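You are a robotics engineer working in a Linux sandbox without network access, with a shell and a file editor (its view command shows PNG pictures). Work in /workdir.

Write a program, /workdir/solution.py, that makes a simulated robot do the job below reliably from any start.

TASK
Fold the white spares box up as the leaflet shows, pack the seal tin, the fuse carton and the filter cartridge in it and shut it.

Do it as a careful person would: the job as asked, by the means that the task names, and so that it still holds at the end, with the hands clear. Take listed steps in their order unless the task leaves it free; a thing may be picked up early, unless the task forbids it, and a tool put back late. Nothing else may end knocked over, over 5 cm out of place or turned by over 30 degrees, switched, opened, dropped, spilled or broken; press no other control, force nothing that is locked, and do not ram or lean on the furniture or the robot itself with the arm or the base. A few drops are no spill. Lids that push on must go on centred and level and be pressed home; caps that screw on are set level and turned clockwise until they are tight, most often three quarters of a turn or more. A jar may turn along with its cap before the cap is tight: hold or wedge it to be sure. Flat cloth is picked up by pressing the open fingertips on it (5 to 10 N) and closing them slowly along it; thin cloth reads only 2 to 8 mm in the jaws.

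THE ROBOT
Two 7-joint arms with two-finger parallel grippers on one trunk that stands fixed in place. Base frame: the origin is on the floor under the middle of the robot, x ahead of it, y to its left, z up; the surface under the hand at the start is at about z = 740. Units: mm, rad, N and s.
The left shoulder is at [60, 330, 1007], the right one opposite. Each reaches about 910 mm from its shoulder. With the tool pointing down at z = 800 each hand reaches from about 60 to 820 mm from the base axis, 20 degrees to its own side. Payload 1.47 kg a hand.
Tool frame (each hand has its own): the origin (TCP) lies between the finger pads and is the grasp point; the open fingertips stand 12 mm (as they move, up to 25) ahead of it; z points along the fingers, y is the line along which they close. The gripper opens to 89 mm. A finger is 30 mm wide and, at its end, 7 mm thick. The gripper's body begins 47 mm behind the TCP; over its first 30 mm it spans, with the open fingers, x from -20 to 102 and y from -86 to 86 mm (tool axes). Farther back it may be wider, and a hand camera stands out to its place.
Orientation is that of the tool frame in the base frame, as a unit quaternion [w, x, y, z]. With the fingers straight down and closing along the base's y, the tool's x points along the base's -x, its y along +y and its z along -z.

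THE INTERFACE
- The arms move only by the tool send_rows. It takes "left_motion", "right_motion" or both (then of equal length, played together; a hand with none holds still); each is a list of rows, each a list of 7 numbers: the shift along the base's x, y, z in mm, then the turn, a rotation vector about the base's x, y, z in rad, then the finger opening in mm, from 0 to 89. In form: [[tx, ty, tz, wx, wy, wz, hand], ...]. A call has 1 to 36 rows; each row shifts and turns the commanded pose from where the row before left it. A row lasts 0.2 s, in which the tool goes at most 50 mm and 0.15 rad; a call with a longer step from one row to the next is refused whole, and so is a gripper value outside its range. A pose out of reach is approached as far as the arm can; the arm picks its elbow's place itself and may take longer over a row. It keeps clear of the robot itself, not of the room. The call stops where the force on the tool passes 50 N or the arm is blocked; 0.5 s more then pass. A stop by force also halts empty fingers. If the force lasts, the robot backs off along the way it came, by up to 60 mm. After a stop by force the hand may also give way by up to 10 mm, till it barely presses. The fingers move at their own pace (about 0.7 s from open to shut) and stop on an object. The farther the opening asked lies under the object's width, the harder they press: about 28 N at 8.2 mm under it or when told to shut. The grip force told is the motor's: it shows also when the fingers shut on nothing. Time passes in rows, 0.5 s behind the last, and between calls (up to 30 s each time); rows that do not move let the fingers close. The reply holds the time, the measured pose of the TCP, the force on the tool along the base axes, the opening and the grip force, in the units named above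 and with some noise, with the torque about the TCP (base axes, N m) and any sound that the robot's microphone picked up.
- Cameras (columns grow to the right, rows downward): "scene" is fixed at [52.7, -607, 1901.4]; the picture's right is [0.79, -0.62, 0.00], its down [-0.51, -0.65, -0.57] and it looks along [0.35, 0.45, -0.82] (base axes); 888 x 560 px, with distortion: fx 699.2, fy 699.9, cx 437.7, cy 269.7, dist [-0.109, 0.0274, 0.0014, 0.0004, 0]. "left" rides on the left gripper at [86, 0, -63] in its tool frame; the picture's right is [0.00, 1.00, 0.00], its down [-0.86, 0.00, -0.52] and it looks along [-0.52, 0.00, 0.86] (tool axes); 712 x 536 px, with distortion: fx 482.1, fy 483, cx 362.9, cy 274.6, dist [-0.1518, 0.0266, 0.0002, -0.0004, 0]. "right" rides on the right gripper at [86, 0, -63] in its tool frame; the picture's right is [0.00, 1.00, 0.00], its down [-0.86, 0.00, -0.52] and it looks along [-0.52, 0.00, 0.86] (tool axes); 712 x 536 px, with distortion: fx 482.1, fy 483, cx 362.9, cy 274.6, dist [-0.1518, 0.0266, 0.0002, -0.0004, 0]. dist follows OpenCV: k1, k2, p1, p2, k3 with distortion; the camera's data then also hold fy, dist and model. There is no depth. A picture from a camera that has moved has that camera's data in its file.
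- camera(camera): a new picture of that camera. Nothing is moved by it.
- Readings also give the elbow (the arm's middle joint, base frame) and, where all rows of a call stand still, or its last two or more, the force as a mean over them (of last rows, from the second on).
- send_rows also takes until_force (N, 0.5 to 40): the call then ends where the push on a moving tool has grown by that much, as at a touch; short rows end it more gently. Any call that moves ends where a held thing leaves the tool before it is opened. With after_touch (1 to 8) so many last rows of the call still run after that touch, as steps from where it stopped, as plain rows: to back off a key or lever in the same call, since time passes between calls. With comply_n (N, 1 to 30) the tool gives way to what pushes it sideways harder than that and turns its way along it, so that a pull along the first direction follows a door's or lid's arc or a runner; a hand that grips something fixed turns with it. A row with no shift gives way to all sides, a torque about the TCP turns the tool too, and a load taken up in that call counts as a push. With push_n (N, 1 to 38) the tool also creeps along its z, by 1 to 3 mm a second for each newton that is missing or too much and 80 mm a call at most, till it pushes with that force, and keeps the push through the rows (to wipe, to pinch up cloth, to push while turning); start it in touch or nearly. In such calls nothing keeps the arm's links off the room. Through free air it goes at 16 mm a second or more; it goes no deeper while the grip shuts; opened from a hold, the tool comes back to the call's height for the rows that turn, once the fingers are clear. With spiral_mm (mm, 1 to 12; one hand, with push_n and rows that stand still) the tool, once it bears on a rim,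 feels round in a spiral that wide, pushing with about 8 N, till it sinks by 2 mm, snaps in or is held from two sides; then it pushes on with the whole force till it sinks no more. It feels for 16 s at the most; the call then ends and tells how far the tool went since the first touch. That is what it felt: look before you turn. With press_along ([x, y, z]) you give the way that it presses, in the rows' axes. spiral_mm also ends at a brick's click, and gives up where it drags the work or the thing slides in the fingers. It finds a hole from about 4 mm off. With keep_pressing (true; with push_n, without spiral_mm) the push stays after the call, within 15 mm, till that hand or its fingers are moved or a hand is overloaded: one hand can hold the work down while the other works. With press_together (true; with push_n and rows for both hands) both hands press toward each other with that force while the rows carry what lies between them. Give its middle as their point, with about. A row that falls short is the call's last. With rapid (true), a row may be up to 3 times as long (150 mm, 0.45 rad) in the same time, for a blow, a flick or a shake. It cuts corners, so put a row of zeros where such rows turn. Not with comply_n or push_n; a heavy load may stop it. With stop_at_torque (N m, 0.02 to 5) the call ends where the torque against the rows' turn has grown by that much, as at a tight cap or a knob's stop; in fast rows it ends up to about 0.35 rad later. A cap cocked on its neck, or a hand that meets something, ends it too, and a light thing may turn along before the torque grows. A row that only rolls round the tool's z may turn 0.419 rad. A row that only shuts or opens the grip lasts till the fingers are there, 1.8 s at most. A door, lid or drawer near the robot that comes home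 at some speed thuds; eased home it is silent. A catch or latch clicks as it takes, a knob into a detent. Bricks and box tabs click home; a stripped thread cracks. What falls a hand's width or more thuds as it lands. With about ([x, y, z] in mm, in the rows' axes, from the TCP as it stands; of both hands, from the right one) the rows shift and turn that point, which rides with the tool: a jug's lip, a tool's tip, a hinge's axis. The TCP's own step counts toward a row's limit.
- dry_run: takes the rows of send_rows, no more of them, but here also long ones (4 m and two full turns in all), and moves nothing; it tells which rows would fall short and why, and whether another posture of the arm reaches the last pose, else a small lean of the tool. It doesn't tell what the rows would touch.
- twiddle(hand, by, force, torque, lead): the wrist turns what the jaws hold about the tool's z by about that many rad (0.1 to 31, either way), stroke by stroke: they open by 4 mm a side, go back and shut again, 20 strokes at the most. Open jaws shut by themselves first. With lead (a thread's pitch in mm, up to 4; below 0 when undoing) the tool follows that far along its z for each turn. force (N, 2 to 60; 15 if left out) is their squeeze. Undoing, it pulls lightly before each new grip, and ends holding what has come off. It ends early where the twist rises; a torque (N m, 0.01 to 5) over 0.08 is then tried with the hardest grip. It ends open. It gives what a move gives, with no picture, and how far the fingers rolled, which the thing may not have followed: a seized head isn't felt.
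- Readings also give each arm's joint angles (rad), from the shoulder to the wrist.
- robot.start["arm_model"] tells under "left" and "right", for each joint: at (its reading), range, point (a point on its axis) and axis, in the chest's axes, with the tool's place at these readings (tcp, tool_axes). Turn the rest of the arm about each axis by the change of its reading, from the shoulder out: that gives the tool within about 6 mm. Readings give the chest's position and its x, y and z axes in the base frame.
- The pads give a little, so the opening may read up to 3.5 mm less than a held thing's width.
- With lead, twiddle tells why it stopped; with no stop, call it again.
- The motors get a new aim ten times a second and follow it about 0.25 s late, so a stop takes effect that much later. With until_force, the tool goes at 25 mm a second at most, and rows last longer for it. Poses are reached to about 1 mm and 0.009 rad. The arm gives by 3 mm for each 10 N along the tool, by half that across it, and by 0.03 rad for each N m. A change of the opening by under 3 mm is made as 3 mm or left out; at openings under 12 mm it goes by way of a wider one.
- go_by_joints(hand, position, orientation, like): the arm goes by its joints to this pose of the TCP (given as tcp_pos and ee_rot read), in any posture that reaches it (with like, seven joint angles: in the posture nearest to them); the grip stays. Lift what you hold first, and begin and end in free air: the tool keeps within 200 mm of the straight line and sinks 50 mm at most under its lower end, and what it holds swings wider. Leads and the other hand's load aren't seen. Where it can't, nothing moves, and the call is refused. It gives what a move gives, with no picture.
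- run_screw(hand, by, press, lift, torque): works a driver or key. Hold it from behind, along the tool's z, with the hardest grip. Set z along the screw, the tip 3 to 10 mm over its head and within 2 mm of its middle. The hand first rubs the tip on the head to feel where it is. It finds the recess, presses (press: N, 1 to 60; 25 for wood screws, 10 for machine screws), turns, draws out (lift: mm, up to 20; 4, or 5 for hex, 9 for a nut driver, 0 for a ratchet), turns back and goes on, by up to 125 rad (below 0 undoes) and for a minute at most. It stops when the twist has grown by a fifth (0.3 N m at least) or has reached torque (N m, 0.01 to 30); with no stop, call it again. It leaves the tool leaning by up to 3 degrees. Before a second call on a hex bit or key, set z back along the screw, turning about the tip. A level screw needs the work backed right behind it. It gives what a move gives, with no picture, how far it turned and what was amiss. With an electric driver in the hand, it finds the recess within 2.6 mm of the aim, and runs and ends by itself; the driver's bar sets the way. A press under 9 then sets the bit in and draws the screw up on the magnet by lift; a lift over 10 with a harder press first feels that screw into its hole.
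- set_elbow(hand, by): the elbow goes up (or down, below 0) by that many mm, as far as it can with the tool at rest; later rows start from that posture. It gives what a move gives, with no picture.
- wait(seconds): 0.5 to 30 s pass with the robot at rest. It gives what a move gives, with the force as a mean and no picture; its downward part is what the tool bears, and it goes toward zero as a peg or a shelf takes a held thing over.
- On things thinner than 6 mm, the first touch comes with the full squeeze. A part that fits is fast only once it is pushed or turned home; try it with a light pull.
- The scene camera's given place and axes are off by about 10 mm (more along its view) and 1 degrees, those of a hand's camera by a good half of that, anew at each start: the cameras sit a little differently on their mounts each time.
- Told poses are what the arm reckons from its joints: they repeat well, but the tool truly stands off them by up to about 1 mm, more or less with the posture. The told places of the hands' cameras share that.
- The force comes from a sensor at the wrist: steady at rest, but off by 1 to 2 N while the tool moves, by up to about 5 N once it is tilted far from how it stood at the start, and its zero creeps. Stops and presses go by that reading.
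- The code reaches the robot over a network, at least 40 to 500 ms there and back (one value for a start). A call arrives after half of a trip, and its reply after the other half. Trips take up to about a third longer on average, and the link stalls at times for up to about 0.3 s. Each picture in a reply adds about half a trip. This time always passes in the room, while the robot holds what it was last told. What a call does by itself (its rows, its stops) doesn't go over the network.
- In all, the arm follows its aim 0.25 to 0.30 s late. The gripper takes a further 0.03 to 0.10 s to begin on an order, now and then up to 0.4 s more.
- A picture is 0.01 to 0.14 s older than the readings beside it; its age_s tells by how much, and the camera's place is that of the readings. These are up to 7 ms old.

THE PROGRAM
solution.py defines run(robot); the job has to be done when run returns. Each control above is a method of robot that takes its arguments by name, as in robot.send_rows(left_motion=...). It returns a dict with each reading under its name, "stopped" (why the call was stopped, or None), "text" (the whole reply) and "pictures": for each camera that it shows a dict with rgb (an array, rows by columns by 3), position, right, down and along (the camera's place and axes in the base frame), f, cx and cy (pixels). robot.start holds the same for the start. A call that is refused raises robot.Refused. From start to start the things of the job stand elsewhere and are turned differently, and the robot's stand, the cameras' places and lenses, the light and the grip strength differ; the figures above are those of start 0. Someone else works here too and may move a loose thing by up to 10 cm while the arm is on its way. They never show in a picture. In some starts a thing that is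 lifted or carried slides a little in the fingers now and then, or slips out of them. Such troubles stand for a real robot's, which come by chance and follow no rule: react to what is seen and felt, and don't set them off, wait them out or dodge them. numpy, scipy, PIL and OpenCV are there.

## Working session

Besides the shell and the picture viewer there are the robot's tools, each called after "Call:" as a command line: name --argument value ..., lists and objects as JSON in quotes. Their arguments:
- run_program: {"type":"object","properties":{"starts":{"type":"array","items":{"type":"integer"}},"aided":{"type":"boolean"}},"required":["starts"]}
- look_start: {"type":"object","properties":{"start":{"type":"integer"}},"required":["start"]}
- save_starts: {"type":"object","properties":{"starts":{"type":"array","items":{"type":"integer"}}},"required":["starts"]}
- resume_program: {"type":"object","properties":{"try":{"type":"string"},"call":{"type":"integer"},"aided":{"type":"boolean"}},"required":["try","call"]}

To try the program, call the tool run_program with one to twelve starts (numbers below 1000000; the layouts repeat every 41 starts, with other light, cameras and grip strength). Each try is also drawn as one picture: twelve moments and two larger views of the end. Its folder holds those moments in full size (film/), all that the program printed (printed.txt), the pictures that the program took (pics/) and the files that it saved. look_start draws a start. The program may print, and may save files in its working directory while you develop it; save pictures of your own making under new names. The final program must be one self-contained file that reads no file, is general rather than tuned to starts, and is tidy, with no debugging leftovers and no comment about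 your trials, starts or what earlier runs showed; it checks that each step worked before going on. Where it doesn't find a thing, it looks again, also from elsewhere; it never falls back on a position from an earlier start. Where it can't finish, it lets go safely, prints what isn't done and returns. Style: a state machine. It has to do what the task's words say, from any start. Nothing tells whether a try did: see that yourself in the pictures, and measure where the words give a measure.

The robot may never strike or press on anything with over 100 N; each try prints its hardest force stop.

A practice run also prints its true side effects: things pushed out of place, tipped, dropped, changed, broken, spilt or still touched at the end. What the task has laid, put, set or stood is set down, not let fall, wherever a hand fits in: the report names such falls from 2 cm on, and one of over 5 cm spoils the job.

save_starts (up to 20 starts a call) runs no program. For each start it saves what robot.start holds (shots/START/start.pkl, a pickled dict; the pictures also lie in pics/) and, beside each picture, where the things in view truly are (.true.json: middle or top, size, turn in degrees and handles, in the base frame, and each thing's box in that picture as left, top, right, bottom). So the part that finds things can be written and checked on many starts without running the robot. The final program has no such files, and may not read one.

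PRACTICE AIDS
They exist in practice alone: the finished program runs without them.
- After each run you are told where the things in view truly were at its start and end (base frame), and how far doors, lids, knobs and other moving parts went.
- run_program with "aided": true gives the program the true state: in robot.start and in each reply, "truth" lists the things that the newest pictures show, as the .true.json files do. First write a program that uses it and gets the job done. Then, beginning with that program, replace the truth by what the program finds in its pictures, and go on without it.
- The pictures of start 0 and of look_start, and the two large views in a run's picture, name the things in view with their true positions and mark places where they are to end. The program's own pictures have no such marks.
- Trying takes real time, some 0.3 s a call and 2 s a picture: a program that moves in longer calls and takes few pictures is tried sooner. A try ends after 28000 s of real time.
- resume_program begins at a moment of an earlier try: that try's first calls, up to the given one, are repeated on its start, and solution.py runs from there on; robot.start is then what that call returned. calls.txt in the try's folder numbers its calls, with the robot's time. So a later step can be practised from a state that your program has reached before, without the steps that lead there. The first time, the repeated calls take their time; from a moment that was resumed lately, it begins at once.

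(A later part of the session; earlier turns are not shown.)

View /workdir/tmp/m.png

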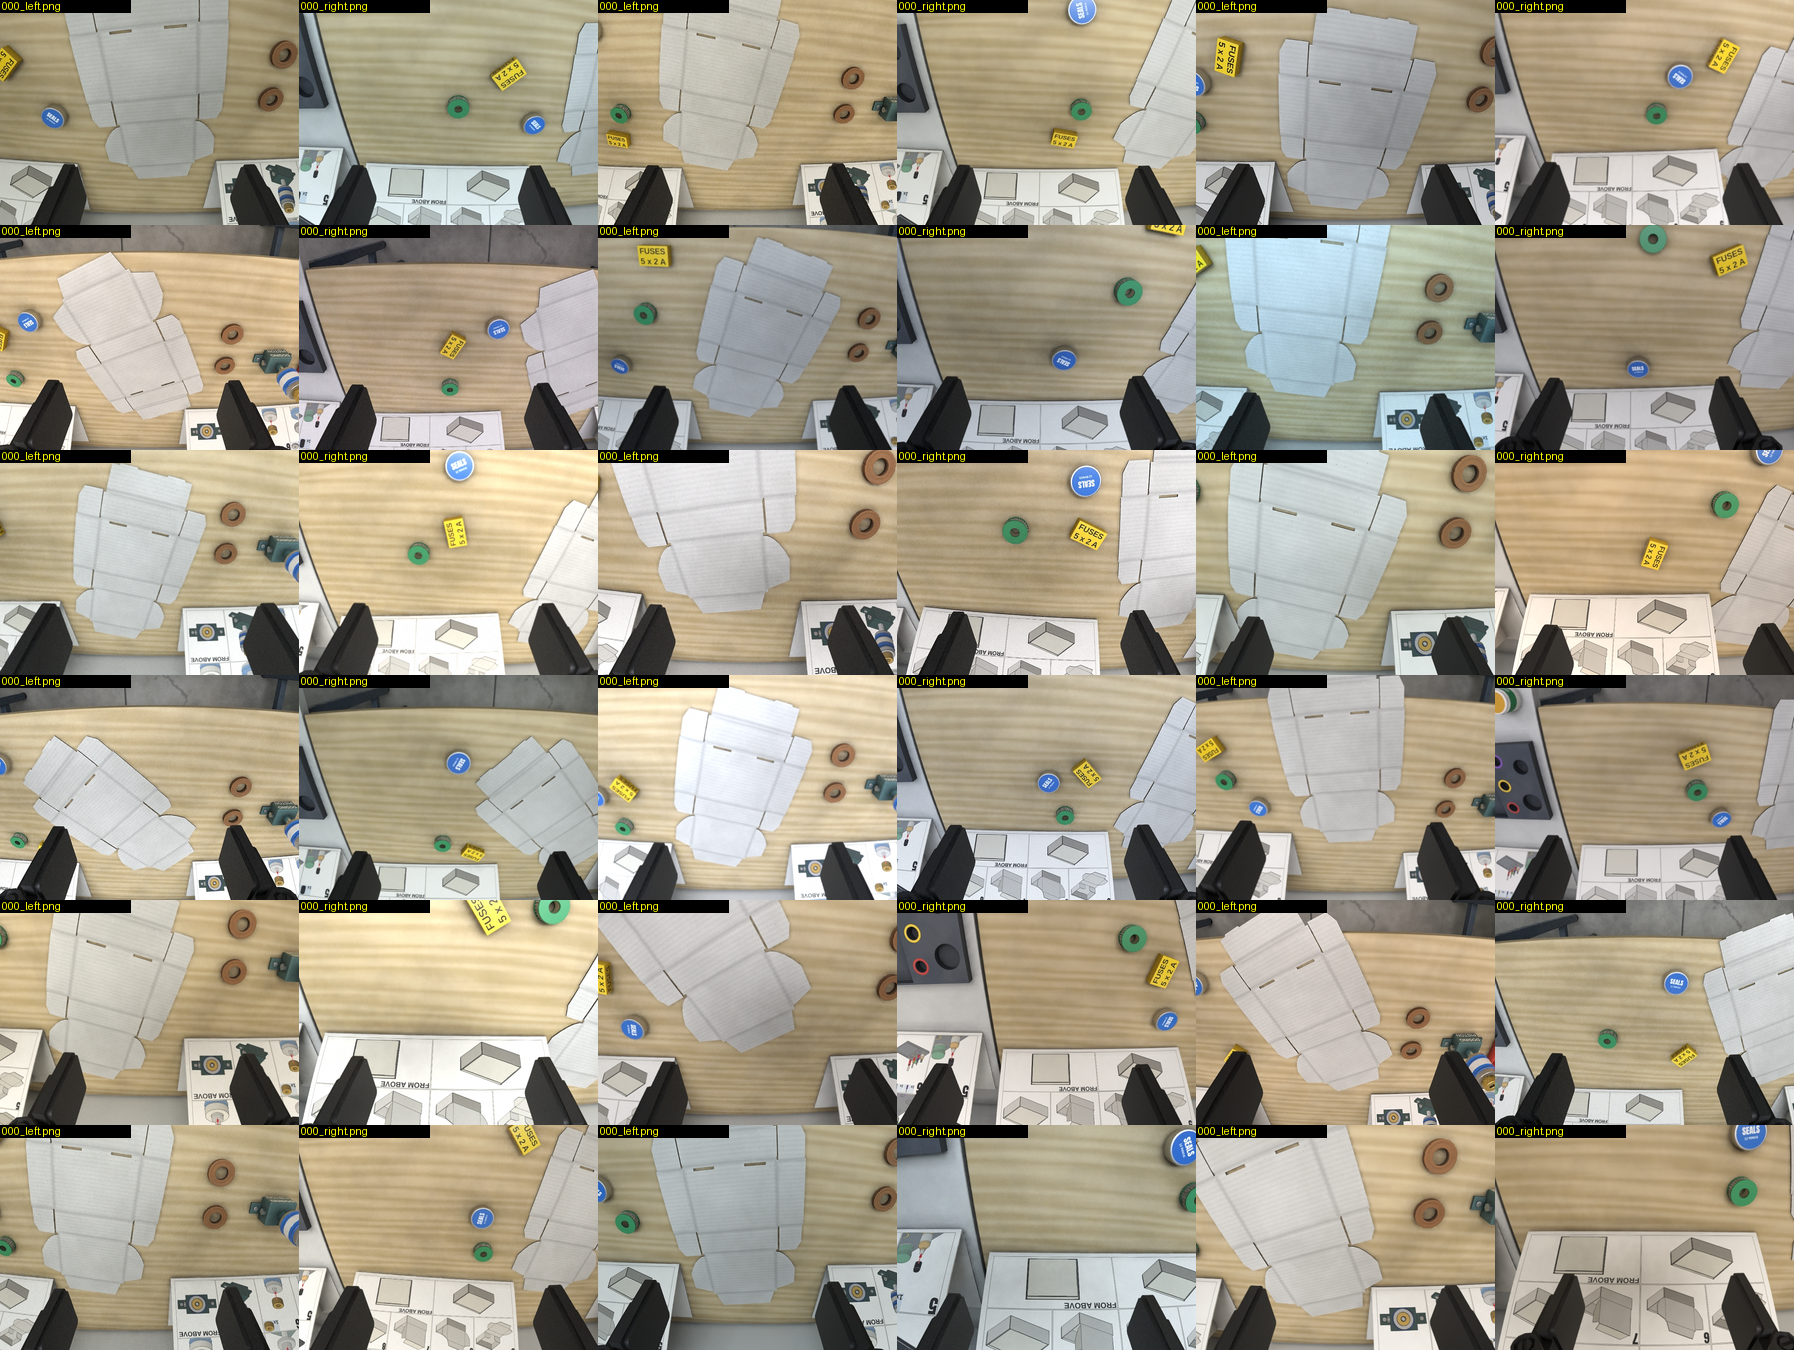

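```bash
cd /workdir; ls; ls src dev; cat src/a_base.py
```

```text
__pycache__
dev
pics
runs
shots
solution.py
src
start0
tmp
dev:
cam.py
clear.py
e1.py
e2.py
e3.py
e4.py
e5.py
e6.py
e7.py
geo.py
layouts.py
lg.py
lib.py
m.py
mk.sh
ops.py
r.py

src:
a_base.py
c_fold.py
d_lid.py
dbg.py
"""Folds the white spares box, packs the three spares into it and shuts it."""
import re
from collections import namedtuple

import cv2
import numpy as np
from scipy.optimize import least_squares
from scipy.spatial.transform import Rotation

# ---------------------------------------------------------------- geometry

X, Y, Z = np.eye(3)
TABLE = 740.0
HANDS = ('left', 'right')
OUTWARD = {'left': 1, 'right': -1}
STIFFNESS = 1.6                         # N/mm, of a fingertip in contact

Pose = namedtuple('Pose', 'p R g')      # TCP, tool axes, finger opening


class Trouble(Exception):
    """A step did not work."""


def vec(*v):
    return np.array(v, float)


def unit(v):
    v = np.asarray(v, float)
    return v / np.linalg.norm(v)


def sin(deg):
    return np.sin(np.radians(deg))


def cos(deg):
    return np.cos(np.radians(deg))


def wrap(deg):
    return (deg + 180) % 360 - 180


def turn(axis, deg):
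    return Rotation.from_rotvec(unit(axis) * np.radians(deg)).as_matrix()


def axes(z, x):
    """Axes with the given z, and x as near to the given one as can be."""
    z = unit(z)
    x = unit(x - z * (x @ z))
    return np.column_stack([x, np.cross(z, x), z])


def leaning(toward, deg):
    """Finger direction of a hand whose wrist leans over that way."""
    return -toward * sin(deg) - Z * cos(deg)


def tip_ahead(g):
    """How far the fingertips stand ahead of the TCP at this opening."""
    return float(np.interp(g, [0, 10, 30, 50, 70, 89], [24.6, 25, 24.9, 22.8, 19, 12.1]))


def tip_of(pose, finger=None):
    """Point between the fingertips, or the pad's tip of the finger on the side `finger`."""
    across = 0 if finger is None else np.sign(pose.R[:, 1] @ finger) * pose.g / 2
    return pose.p + pose.R @ vec(0, across, tip_ahead(pose.g))


def tip_at(point, R, g, finger=None):
    """The pose that brings tip_of to this point."""
    return Pose(point - tip_of(Pose(np.zeros(3), R, g), finger), R, g)


def moved(pose, by, g=None):
    return Pose(pose.p + by, pose.R, pose.g if g is None else g)


def stretch(hand, pose):
    """Distance from shoulder to wrist that a pose takes; the arm has 649 mm."""
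    arm = pose.p - 247 * pose.R[:, 2] - vec(60, 330 * OUTWARD[hand], 1007)
    along = arm @ pose.R[:, 2]
    return np.hypot(along, np.sqrt(arm @ arm - along ** 2) - 76)


class Place:
    """Where the box lies: the middle of its base, A toward the lid, L to the left of that."""

    def __init__(self, x, y, deg, z=TABLE):
        self.o, self.deg = vec(x, y, z), deg
        self.R = turn(Z, deg)
        self.A, self.L = self.R[:, 0], self.R[:, 1]

    def at(self, a, l, z=0):
        return self.o + self.R @ vec(a, l, z)

    def local(self, p):
        return (p - self.o) @ self.R


# ---------------------------------------------------------------- arms

class Arms:
    """Moves the hands along lists of poses and keeps what they were last told."""

    def __init__(self, robot):
        self.robot = robot
        self.read = dict(robot.start)
        self.aim, self.strain = {}, {}
        for hand in HANDS:
            self.aim[hand] = self.pose(hand)._replace(g=min(89.0, self.width(hand)))

    def pose(self, hand):
        w, x, y, z = self.read[hand + '_ee_rot']
        return Pose(vec(*self.read[hand + '_tcp_pos']), Rotation.from_quat([x, y, z, w]).as_matrix(),
                    self.width(hand))

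    def width(self, hand):
        return self.read[hand + '_width']

    def force(self, hand):
        return vec(*self.read[hand + '_wrist_force'])

    def sync(self, hand):
        self.aim[hand] = self.pose(hand)._replace(g=self.aim[hand].g)

    def note(self, reply):
        self.read.update(reply)
        for hand in HANDS:
            if any(key.startswith(hand + ' hand out of reach') for key in reply):
                self.sync(hand)
                raise Trouble('the %s hand cannot reach there' % hand)
        return reply

    def wait(self, seconds=0.5):
        self.note(self.robot.wait(seconds=seconds))

    def _stations(self, paths, step, swing):
        """The poses after each row, with equally many for both hands."""
        legs = max(len(path) for path in paths.values())
        paths = {h: [self.aim[h], *path] + [path[-1]] * (legs - len(path)) for h, path in paths.items()}
        out = {h: [] for h in paths}
        for i in range(legs):
            spin = {h: Rotation.from_matrix(p[i + 1].R @ p[i].R.T).as_rotvec() for h, p in paths.items()}
            rows = max(max(np.linalg.norm(p[i + 1].p - p[i].p) / step, np.linalg.norm(spin[h]) / swing)
                       for h, p in paths.items())
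            rows = max(1, int(np.ceil(rows - 1e-6)))
            for h, p in paths.items():
                a, b = p[i], p[i + 1]
                for t in np.arange(1, rows + 1) / rows:
                    R = Rotation.from_rotvec(spin[h] * t).as_matrix() @ a.R
                    out[h].append(Pose(a.p + (b.p - a.p) * t, R, a.g + (b.g - a.g) * t))
        return out

    @staticmethod
    def _rows(start, stations):
        return [[float(v) for v in (*(b.p - a.p), *Rotation.from_matrix(b.R @ a.R.T).as_rotvec(), b.g)]
                for a, b in zip([start, *stations], stations)]

    def send(self, paths, step=40, swing=0.14, rest=0, **options):
        """Plays the paths ({hand: poses}); gives the reason of a stop and what was left undone."""
        todo = self._stations(paths, step, swing)
        todo = {h: s + s[-1:] * rest for h, s in todo.items()}
        while any(todo.values()):
            rows = {h + '_motion': self._rows(self.aim[h], s[:36]) for h, s in todo.items()}
            why = self.note(self.robot.send_rows(**rows, **options))['stopped']
            if why:
                row = re.search(r'row (\d+)', why)
                done = int(row.group(1)) - 1 if row else 0
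                for h, s in todo.items():
                    self.aim[h] = s[min(done, len(s) - 1)]
                    if "on the row's line" in why:
                        way = s[-1].p - s[0].p
                        way = way / max(np.linalg.norm(way), 1e-6)
                        self.aim[h] = moved(self.aim[h], way * ((self.pose(h).p - self.aim[h].p) @ way))
                    else:
                        self.sync(h)
                return why, {h: s[done:] for h, s in todo.items()}
            for h, s in todo.items():
                self.aim[h] = s[:36][-1]
            todo = {h: s[36:] for h, s in todo.items()}
        return None, todo

    def follow(self, paths, **options):
        """Plays the paths to their end; a flap that slips off the fingers is no reason to stop."""
        for _ in range(6):
            why, paths = self.send(paths, **options)
            if why is None:
                return
            if 'left the tool' not in why:
                break
        raise Trouble('the arm was stopped ' + why)

    def go(self, hand, *path, **options):
        self.follow({hand: list(path)}, **options)

    def shift(self, hand, by, g=None, **options):
        self.go(hand, moved(self.aim[hand], by, g), **options)

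    def touch(self, hand, way, reach, force=2.0, step=0.8):
        """Creeps along `way` until something is felt; tells whether it was."""
        why, _ = self.send({hand: [moved(self.aim[hand], way * reach)]}, step=step, until_force=force)
        return why is not None

    def press(self, hand, force):
        """Presses straight down, and keeps on pressing until this hand is moved."""
        free, ease = self.force(hand), np.zeros(3)
        self.strain[hand] = -Z * force / STIFFNESS
        for rows in (4, 3, 2):
            self.note(self.robot.send_rows(
                **{hand + '_motion': [[*(ease / rows).tolist(), 0, 0, 0, float(self.aim[hand].g)]] * rows},
                push_n=force, keep_pressing=True, press_along=[0.0, 0.0, -1.0]))
            self.strain[hand] += ease
            sideways = (self.force(hand) - free) * vec(1, 1, 0)
            if np.linalg.norm(sideways) < 2:
                break
            ease = sideways / STIFFNESS
        self.sync(hand)

    def release(self, hand):
        """Takes a press back the way it was built up, so that nothing is dragged along."""
        if hand in self.strain:
            self.shift(hand, Z * 8 - self.strain.pop(hand), step=12)
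            self.sync(hand)

    @staticmethod
    def heading(hand, R):
        """Which way the camera side points, counted without a jump over the wrist's whole range."""
        upright = Rotation.align_vectors([-Z], [R[:, 2]])[0].apply(R[:, 0])
        shift = 25 * OUTWARD[hand]
        return wrap(np.degrees(np.arctan2(upright[1], upright[0])) + shift) - shift

    def route(self, hand, goal, over):
        """Up to the height `over`, across, and down to the goal."""
        start = self.aim[hand]
        a, b = (moved(p, Z * max(0, TABLE + over - tip_of(p)[2])) for p in (start, goal))
        first, last = self.heading(hand, a.R), self.heading(hand, b.R)
        path = [a]
        for t in (0.25, 0.5, 0.75):
            z = unit(a.R[:, 2] * (1 - t) + b.R[:, 2] * t)
            level = axes(-Z, turn(Z, first + (last - first) * t) @ X)
            R = Rotation.align_vectors([z], [-Z])[0].as_matrix() @ level
            path.append(Pose(a.p + (b.p - a.p) * t, R, a.g + (b.g - a.g) * t))
        return path + [b, goal]

    def travel(self, goals, over=90):
        """Takes the hands ({hand: pose}) through free air."""
        for hand in goals:
            self.release(hand)
        self.follow({h: self.route(h, goal, over) for h, goal in goals.items()}, step=48, swing=0.145)
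        for hand in goals:
            self.sync(hand)
```

```bash
cd /workdir; cat src/c_fold.py; cat src/d_lid.py; cat src/dbg.py
```

```text
# ---------------------------------------------------------------- folding

Flap = namedtuple('Flap', 'hinge out length')    # a point under the crease, the way out, crease to edge
MID = 1.5                                        # height of the creases over the table


def hand_on(box, side):
    return 'left' if side * box.L[1] > 0 else 'right'


def far(box):
    return box.A * np.sign(box.A[0])


def pad_pose(flap, camera, out, z, lean, g, finger=1):
    """The tip of the outer (or, with -1, the inner) pad at this place beside a flap's crease."""
    R = axes(leaning(flap.out, lean), camera)
    return tip_at(flap.hinge + flap.out * out + Z * z, R, g, flap.out * finger)


def over_edge(flap, camera):
    return pad_pose(flap, camera, flap.length + 5, 25, 5, 45)


def over_hold(point, toward, lean, camera, g):
    return tip_at(point + Z * 25, axes(leaning(toward, lean), camera), g)


def hold(arms, hand, above, force=26):
    arms.go(hand, moved(above, -Z * 13), step=12)
    arms.press(hand, force)
    show(arms,'hold',hand)


def bear_on(arms, hand, way, push, free):
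    """Moves on along `way` until the finger pushes with about that force."""
    for _ in range(4):
        felt = (free - arms.force(hand)) @ way
        if abs(felt - push) < 1.2:
            return
        arms.shift(hand, way * np.clip((push - felt) / STIFFNESS, -4, 5), step=2)


def roll_up(arms, hand, flap, camera, top=50):
    """Takes the pad, and by friction the edge that it bears on, up round the flap's crease."""
    start = tip_of(arms.aim[hand], flap.out) - flap.hinge
    radius, floor, g = start @ flap.out, start[2], arms.aim[hand].g
    show(arms,'edge r%.1f z%.1f'%(radius,floor),hand)
    arms.go(hand, *(pad_pose(flap, camera, radius * cos(t), floor + radius * sin(t), 5 + t / 4, g)
                    for t in np.arange(5, top + 1, 5)), step=6)
    show(arms,'lifted',hand)
    return floor


def lift_flap(arms, hand, flap, camera, push):
    """Lays a pad against the edge of a flap that lies flat, and rolls it up."""
    arms.go(hand, pad_pose(flap, camera, flap.length + 5, 4, 5, 45), step=12)
    free = arms.force(hand)
    arms.touch(hand, -Z, 7)
    arms.shift(hand, -flap.out * (5 + push / STIFFNESS), step=2.5)
    bear_on(arms, hand, -flap.out, push, free)
    return roll_up(arms, hand, flap, camera), free


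def fold_over(arms, hand, flap, camera, top, g=45):
    """Lets a lifted flap sink back, gets under its edge and pushes it round to the angle `top`."""
    r = flap.length
    arms.go(hand, pad_pose(flap, camera, r * cos(50) + 10, r * sin(50) + 6, 15, g),
            pad_pose(flap, camera, r + 8, 30, 10, g), pad_pose(flap, camera, r + 6, 3.5, 10, g), step=14)
    show(arms,'sunk',hand)
    def pushing(t):
        lean = np.interp(t, [40, 90, 150], [10, 18, 28])
        under = np.interp(t, [20, 80, 110, 150], [11, 14, 13, 6])
        if t > 90 - lean:
            out, z = (r - under) * cos(t), (r - under) * sin(t)
        else:
            out, z = r * cos(t) - under * sin(lean), r * sin(t) - under * cos(lean)
        return pad_pose(flap, camera, out + MID * sin(t), max(3.5, MID + z - MID * cos(t)), lean,
                        np.interp(t, [90, 130], [g, 14]))

    arms.go(hand, *map(pushing, np.arange(10, min(top, 140) + 1, 10)), step=8)
    if top > 140:
        arms.go(hand, pushing(top), step=2)
    show(arms,'over',hand)


def let_go(arms, hand, flap, camera):
    arms.go(hand, pad_pose(flap, camera, -22, flap.length - 14, 25, 20), pad_pose(flap, camera, 2, flap.length - 5, 20, 45),
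            pad_pose(flap, camera, 22, flap.length + 8, 20, 45), step=12)
    show(arms,'free',hand)


def ear_pose(box, side, end, along, inward, back=0):
    """The inner pad's tip beside an ear's crease, with the outer finger just outside the side wall."""
    out = box.L * side
    g = max(12, (inward + 7) / cos(22))
    point = box.at(end * (63 + along), side * (81.5 - inward), max(8, 3.5 + g * sin(22)))
    R = axes(leaning(out, 22), far(box))
    return tip_at(point - R[:, 2] * back, R, g, -out)


def over_ear(box, side, end):
    return ear_pose(box, side, end, 56, -36, 65)


def fold_ear(arms, hand, box, side, end):
    """Sweeps an ear round with the inner finger, while the outer one backs the side wall."""
    arms.go(hand, ear_pose(box, side, end, 56, -36, 2), step=15)
    path = [(56, -10), (54, 6), (47, 20), (37, 30), (22, 37), (0, 37), (-22, 31), (-38, 23)]
    arms.go(hand, *(ear_pose(box, side, end, *p) for p in path[:3]), step=9)
    show(arms,'ear0',hand,box)
    arms.go(hand, *(ear_pose(box, side, end, *p) for p in path[3:]), step=9)
    show(arms,'ear',hand,box)
    path = [(-38, 34), (-20, 40), (-20, 40, 55)]
    arms.go(hand, *(ear_pose(box, side, end, *p) for p in path), step=14)
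    show(arms,'earfree',hand,box)


def straighten(arms, hand, box, side):
    wall = Flap(box.at(0, side * 81.5), box.L * side, 49.5)
    path = [(30, 60), (24, 35), (0, 35), (20, 38), (24, 70)]
    arms.go(hand, *(pad_pose(wall, far(box), *p, 20, 30) for p in path), step=15)
    show(arms,'straight',hand,box)


def raise_front(arms, hand, box, camera):
    wall = Flap(box.at(-66.5, 0), -box.A, 58)
    flap = Flap(box.at(-118, 0), -box.A, 52.5)
    floor, free = lift_flap(arms, hand, flap, camera, 8)
    fold_over(arms, hand, flap, camera, 110)
    arms.go(hand, pad_pose(wall, camera, 63, 34, 8, 65), pad_pose(wall, camera, 63, 5, 5, 65), step=9)
    arms.go(hand, pad_pose(wall, camera, 63, floor + 0.3, 5, 65), step=2)
    show(arms,'flap up',hand,box)
    arms.shift(hand, box.A * 9, step=2.5)
    bear_on(arms, hand, box.A, 9, free)
    roll_up(arms, hand, wall, camera)
    fold_over(arms, hand, wall, camera, 90, 65)
    arms.go(hand, pad_pose(wall, camera, 45, 45, 20, 65), pad_pose(wall, camera, 60, 100, 20, 65), step=15)
    show(arms,'front free',hand,box)


def ears_pose(box, z, g):
    return tip_at(box.at(68, 0, z), axes(leaning(box.A, 15), box.A), g)


def hold_sides(arms, hand, box):
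    """Presses both back ears down, which stands the sides upright and levels the front ears."""
    arms.go(hand, ears_pose(box, 60, 89), step=12)
    arms.go(hand, ears_pose(box, 55, 86), ears_pose(box, 49.5, 70), step=1.5)
    show(arms,'on ears',hand,box)
    arms.press(hand, 13)
    show(arms,'ears held',hand,box)


def roll_front(arms, hand, box, camera):
    wall = Flap(box.at(-66.5, 0), -box.A, 58)

    def inner(out, z, lean, g):
        return pad_pose(wall, camera, out, z, lean, g, -1)

    def round_crease(t, r):
        out, z = -8 - r * cos(t) - 1.5 * sin(t), 53 - r * sin(t) + 1.5 * cos(t)
        lean = np.interp(t, [0, 30, 65], [30, 22, 0])
        return inner(out, z, lean, (2.5 - out) / cos(lean))

    arms.go(hand, inner(66, 112, 25, 60), inner(66, 74, 25, 60), step=25)
    arms.go(hand, *(inner(*p, 28, 62) for p in [(48, 74), (24, 78), (0, 78), (-25, 75), (-44, 68)]), step=7)
    show(arms,'push',hand,box)
    for w in ([(-10, 43), (0, 43)], [(10, 42.5), (20, 42)], [(30, 41), (40, 40)], [(50, 39), (60, 38)], [(70, 37)], [(80, 36)]):
        arms.go(hand, *(round_crease(*p) for p in w), step=5)
        show(arms,'push%s'%(w[-1],),hand,box)
    arms.robot.camera(camera=hand)
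    arms.go(hand, inner(-4.5, 18, 0, 0), step=3, rest=3)
    show(arms,'squeezed',hand,box)
    arms.robot.camera(camera=hand)
    arms.go(hand, inner(-14, 18, 0, 20), rest=2)
    show(arms,'open',hand,box)
    arms.robot.camera(camera=hand)


# ---------------------------------------------------------------- the lid

def on_front_wall(box, z, g):
    return tip_at(box.at(-62.5, 0, z), axes(-Z, -box.L), g)


def pinch_front(arms, hand, box):
    arms.go(hand, on_front_wall(box, 31, 32), step=12)
    arms.go(hand, on_front_wall(box, 31, 0), rest=3)
    show(arms,'pinch',hand,box)


def unpinch(arms, hand):
    arms.shift(hand, 0 * Z, 32, rest=1)
    arms.shift(hand, Z * 40, step=20)


def far_side(box):
    return box.L * np.sign(box.L[0])


def on_wing(box, side, t, g, back=0):
    """The hand round a wing of the lid, when lid and back wall have swung up together by t degrees."""
    swing = turn(-box.L, t)
    R = swing @ axes(leaning(box.A, 45), box.A)
    point = box.at(66.5, 0, MID) + swing @ (box.A * 108 + box.L * side * 75 + Z * 21)
    return tip_at(point - R[:, 2] * back, R, 3)._replace(g=g)


def stick(box, a, z, lean, g=0):
    """The leading edge of the finger that faces the front wall, at this place."""
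    R = axes(leaning(box.A, lean), far_side(box))
    return tip_at(box.at(a, 0, z) + R[:, 1] * np.sign(R[:, 1] @ box.A) * 7, R, g, -box.A)


def behind_lid(box, t, r, g=0):
    """A fingertip on the outside of the lid, r from its crease, when it has swung by t degrees."""
    wall = min(t, 90)
    lean = np.interp(t, [50, 90], [45, 35])
    a = 66.5 + 51 * cos(wall) + r * cos(t) + MID * sin(t)
    z = MID + 51 * sin(wall) + r * sin(t) - MID * cos(t)
    if t + lean < 90:
        under = 119.5 - r
        a, z = a + under * (cos(t) - sin(lean)), z + under * (sin(t) - cos(lean))
    return stick(box, a, z, lean, g)


def astride_lid(box, t):
    """One finger on the lid, the other one backing the back wall."""
    return behind_lid(box, t, np.interp(t, [147, 155], [56, 62.3]) / sin(max(t, 142) - 90), 70)


def thumb(box, a, z, lean, edge=1):
    """Fingers before the front wall, with the inner (or, with -1, outer) edge of their tips at this place."""
    R = axes(leaning(-box.A, lean), -box.A)
    return tip_at(box.at(a, 0, z) + R[:, 0] * 15 * edge, R, 40)

# ---- development aids
_calls=[0]; _prev=[]
def spy(robot):
    class S:
        start=robot.start; Refused=robot.Refused
        def __getattr__(s,n):
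            f=getattr(robot,n)
            def g(**kw):
                r=f(**kw); _calls[0]+=1
                import pickle
                with open('log.pkl','ab') as fh: pickle.dump((_calls[0],n,kw,{k:v for k,v in r.items() if k not in('pictures','text')}),fh)
                if 'truth' in r: S.truth=r['truth']
                for l in r.get('text','').split('\n'):
                    if re.search('sound|heard|click|thud|crack',l): print('   SOUND',_calls[0],l[:100])
                if r.get('stopped') and 'as much as was asked' not in r['stopped']: print('   STOP',_calls[0],r['stopped'][:90])
                return r
            return g
    S.truth=robot.start.get('truth',[]); global SPY; SPY=S
    return S()
def truth(): return {t['name']:t for t in SPY.truth}
def true_place():
    t=truth()['white spares box']; return Place(t['centre'][0],t['centre'][1],wrap(t['yaw']+90))
def ang():
    T=truth()
    s=' '.join('%s=%.0f'%(''.join(w[0] for w in n.split()[3:]).upper() if len(n.split())>4 else n.split()[3],t['now']) for n,t in sorted(T.items()) if 'now' in t and abs(t['now'])>=1)
    b=T.get('white spares box')
    return s+(' @%.0f,%.0f,%.0f'%(*b['centre'][:2],wrap(b['yaw']+90))+(' TILT%s'%b['tilt'] if b['tilt'] else '') if b else '')
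def show(arms,tag,hands=HANDS,box=None):
    s='%s #%d t%.0f'%(tag,_calls[0],arms.read['time_s'])
    for h in ([hands] if isinstance(hands,str) else hands):
        R=box.R if box else np.eye(3)
        f=lambda v:','.join('%.1f'%x for x in v)
        s+=' |%s e=%s f=%s w=%.1f'%(h[0],f((arms.pose(h).p-arms.aim[h].p)@R),f(arms.force(h)@R),arms.width(h))
    a=ang().split(); print(s,'|',' '.join(w for w in a if w not in _prev)); _prev[:]=a
```

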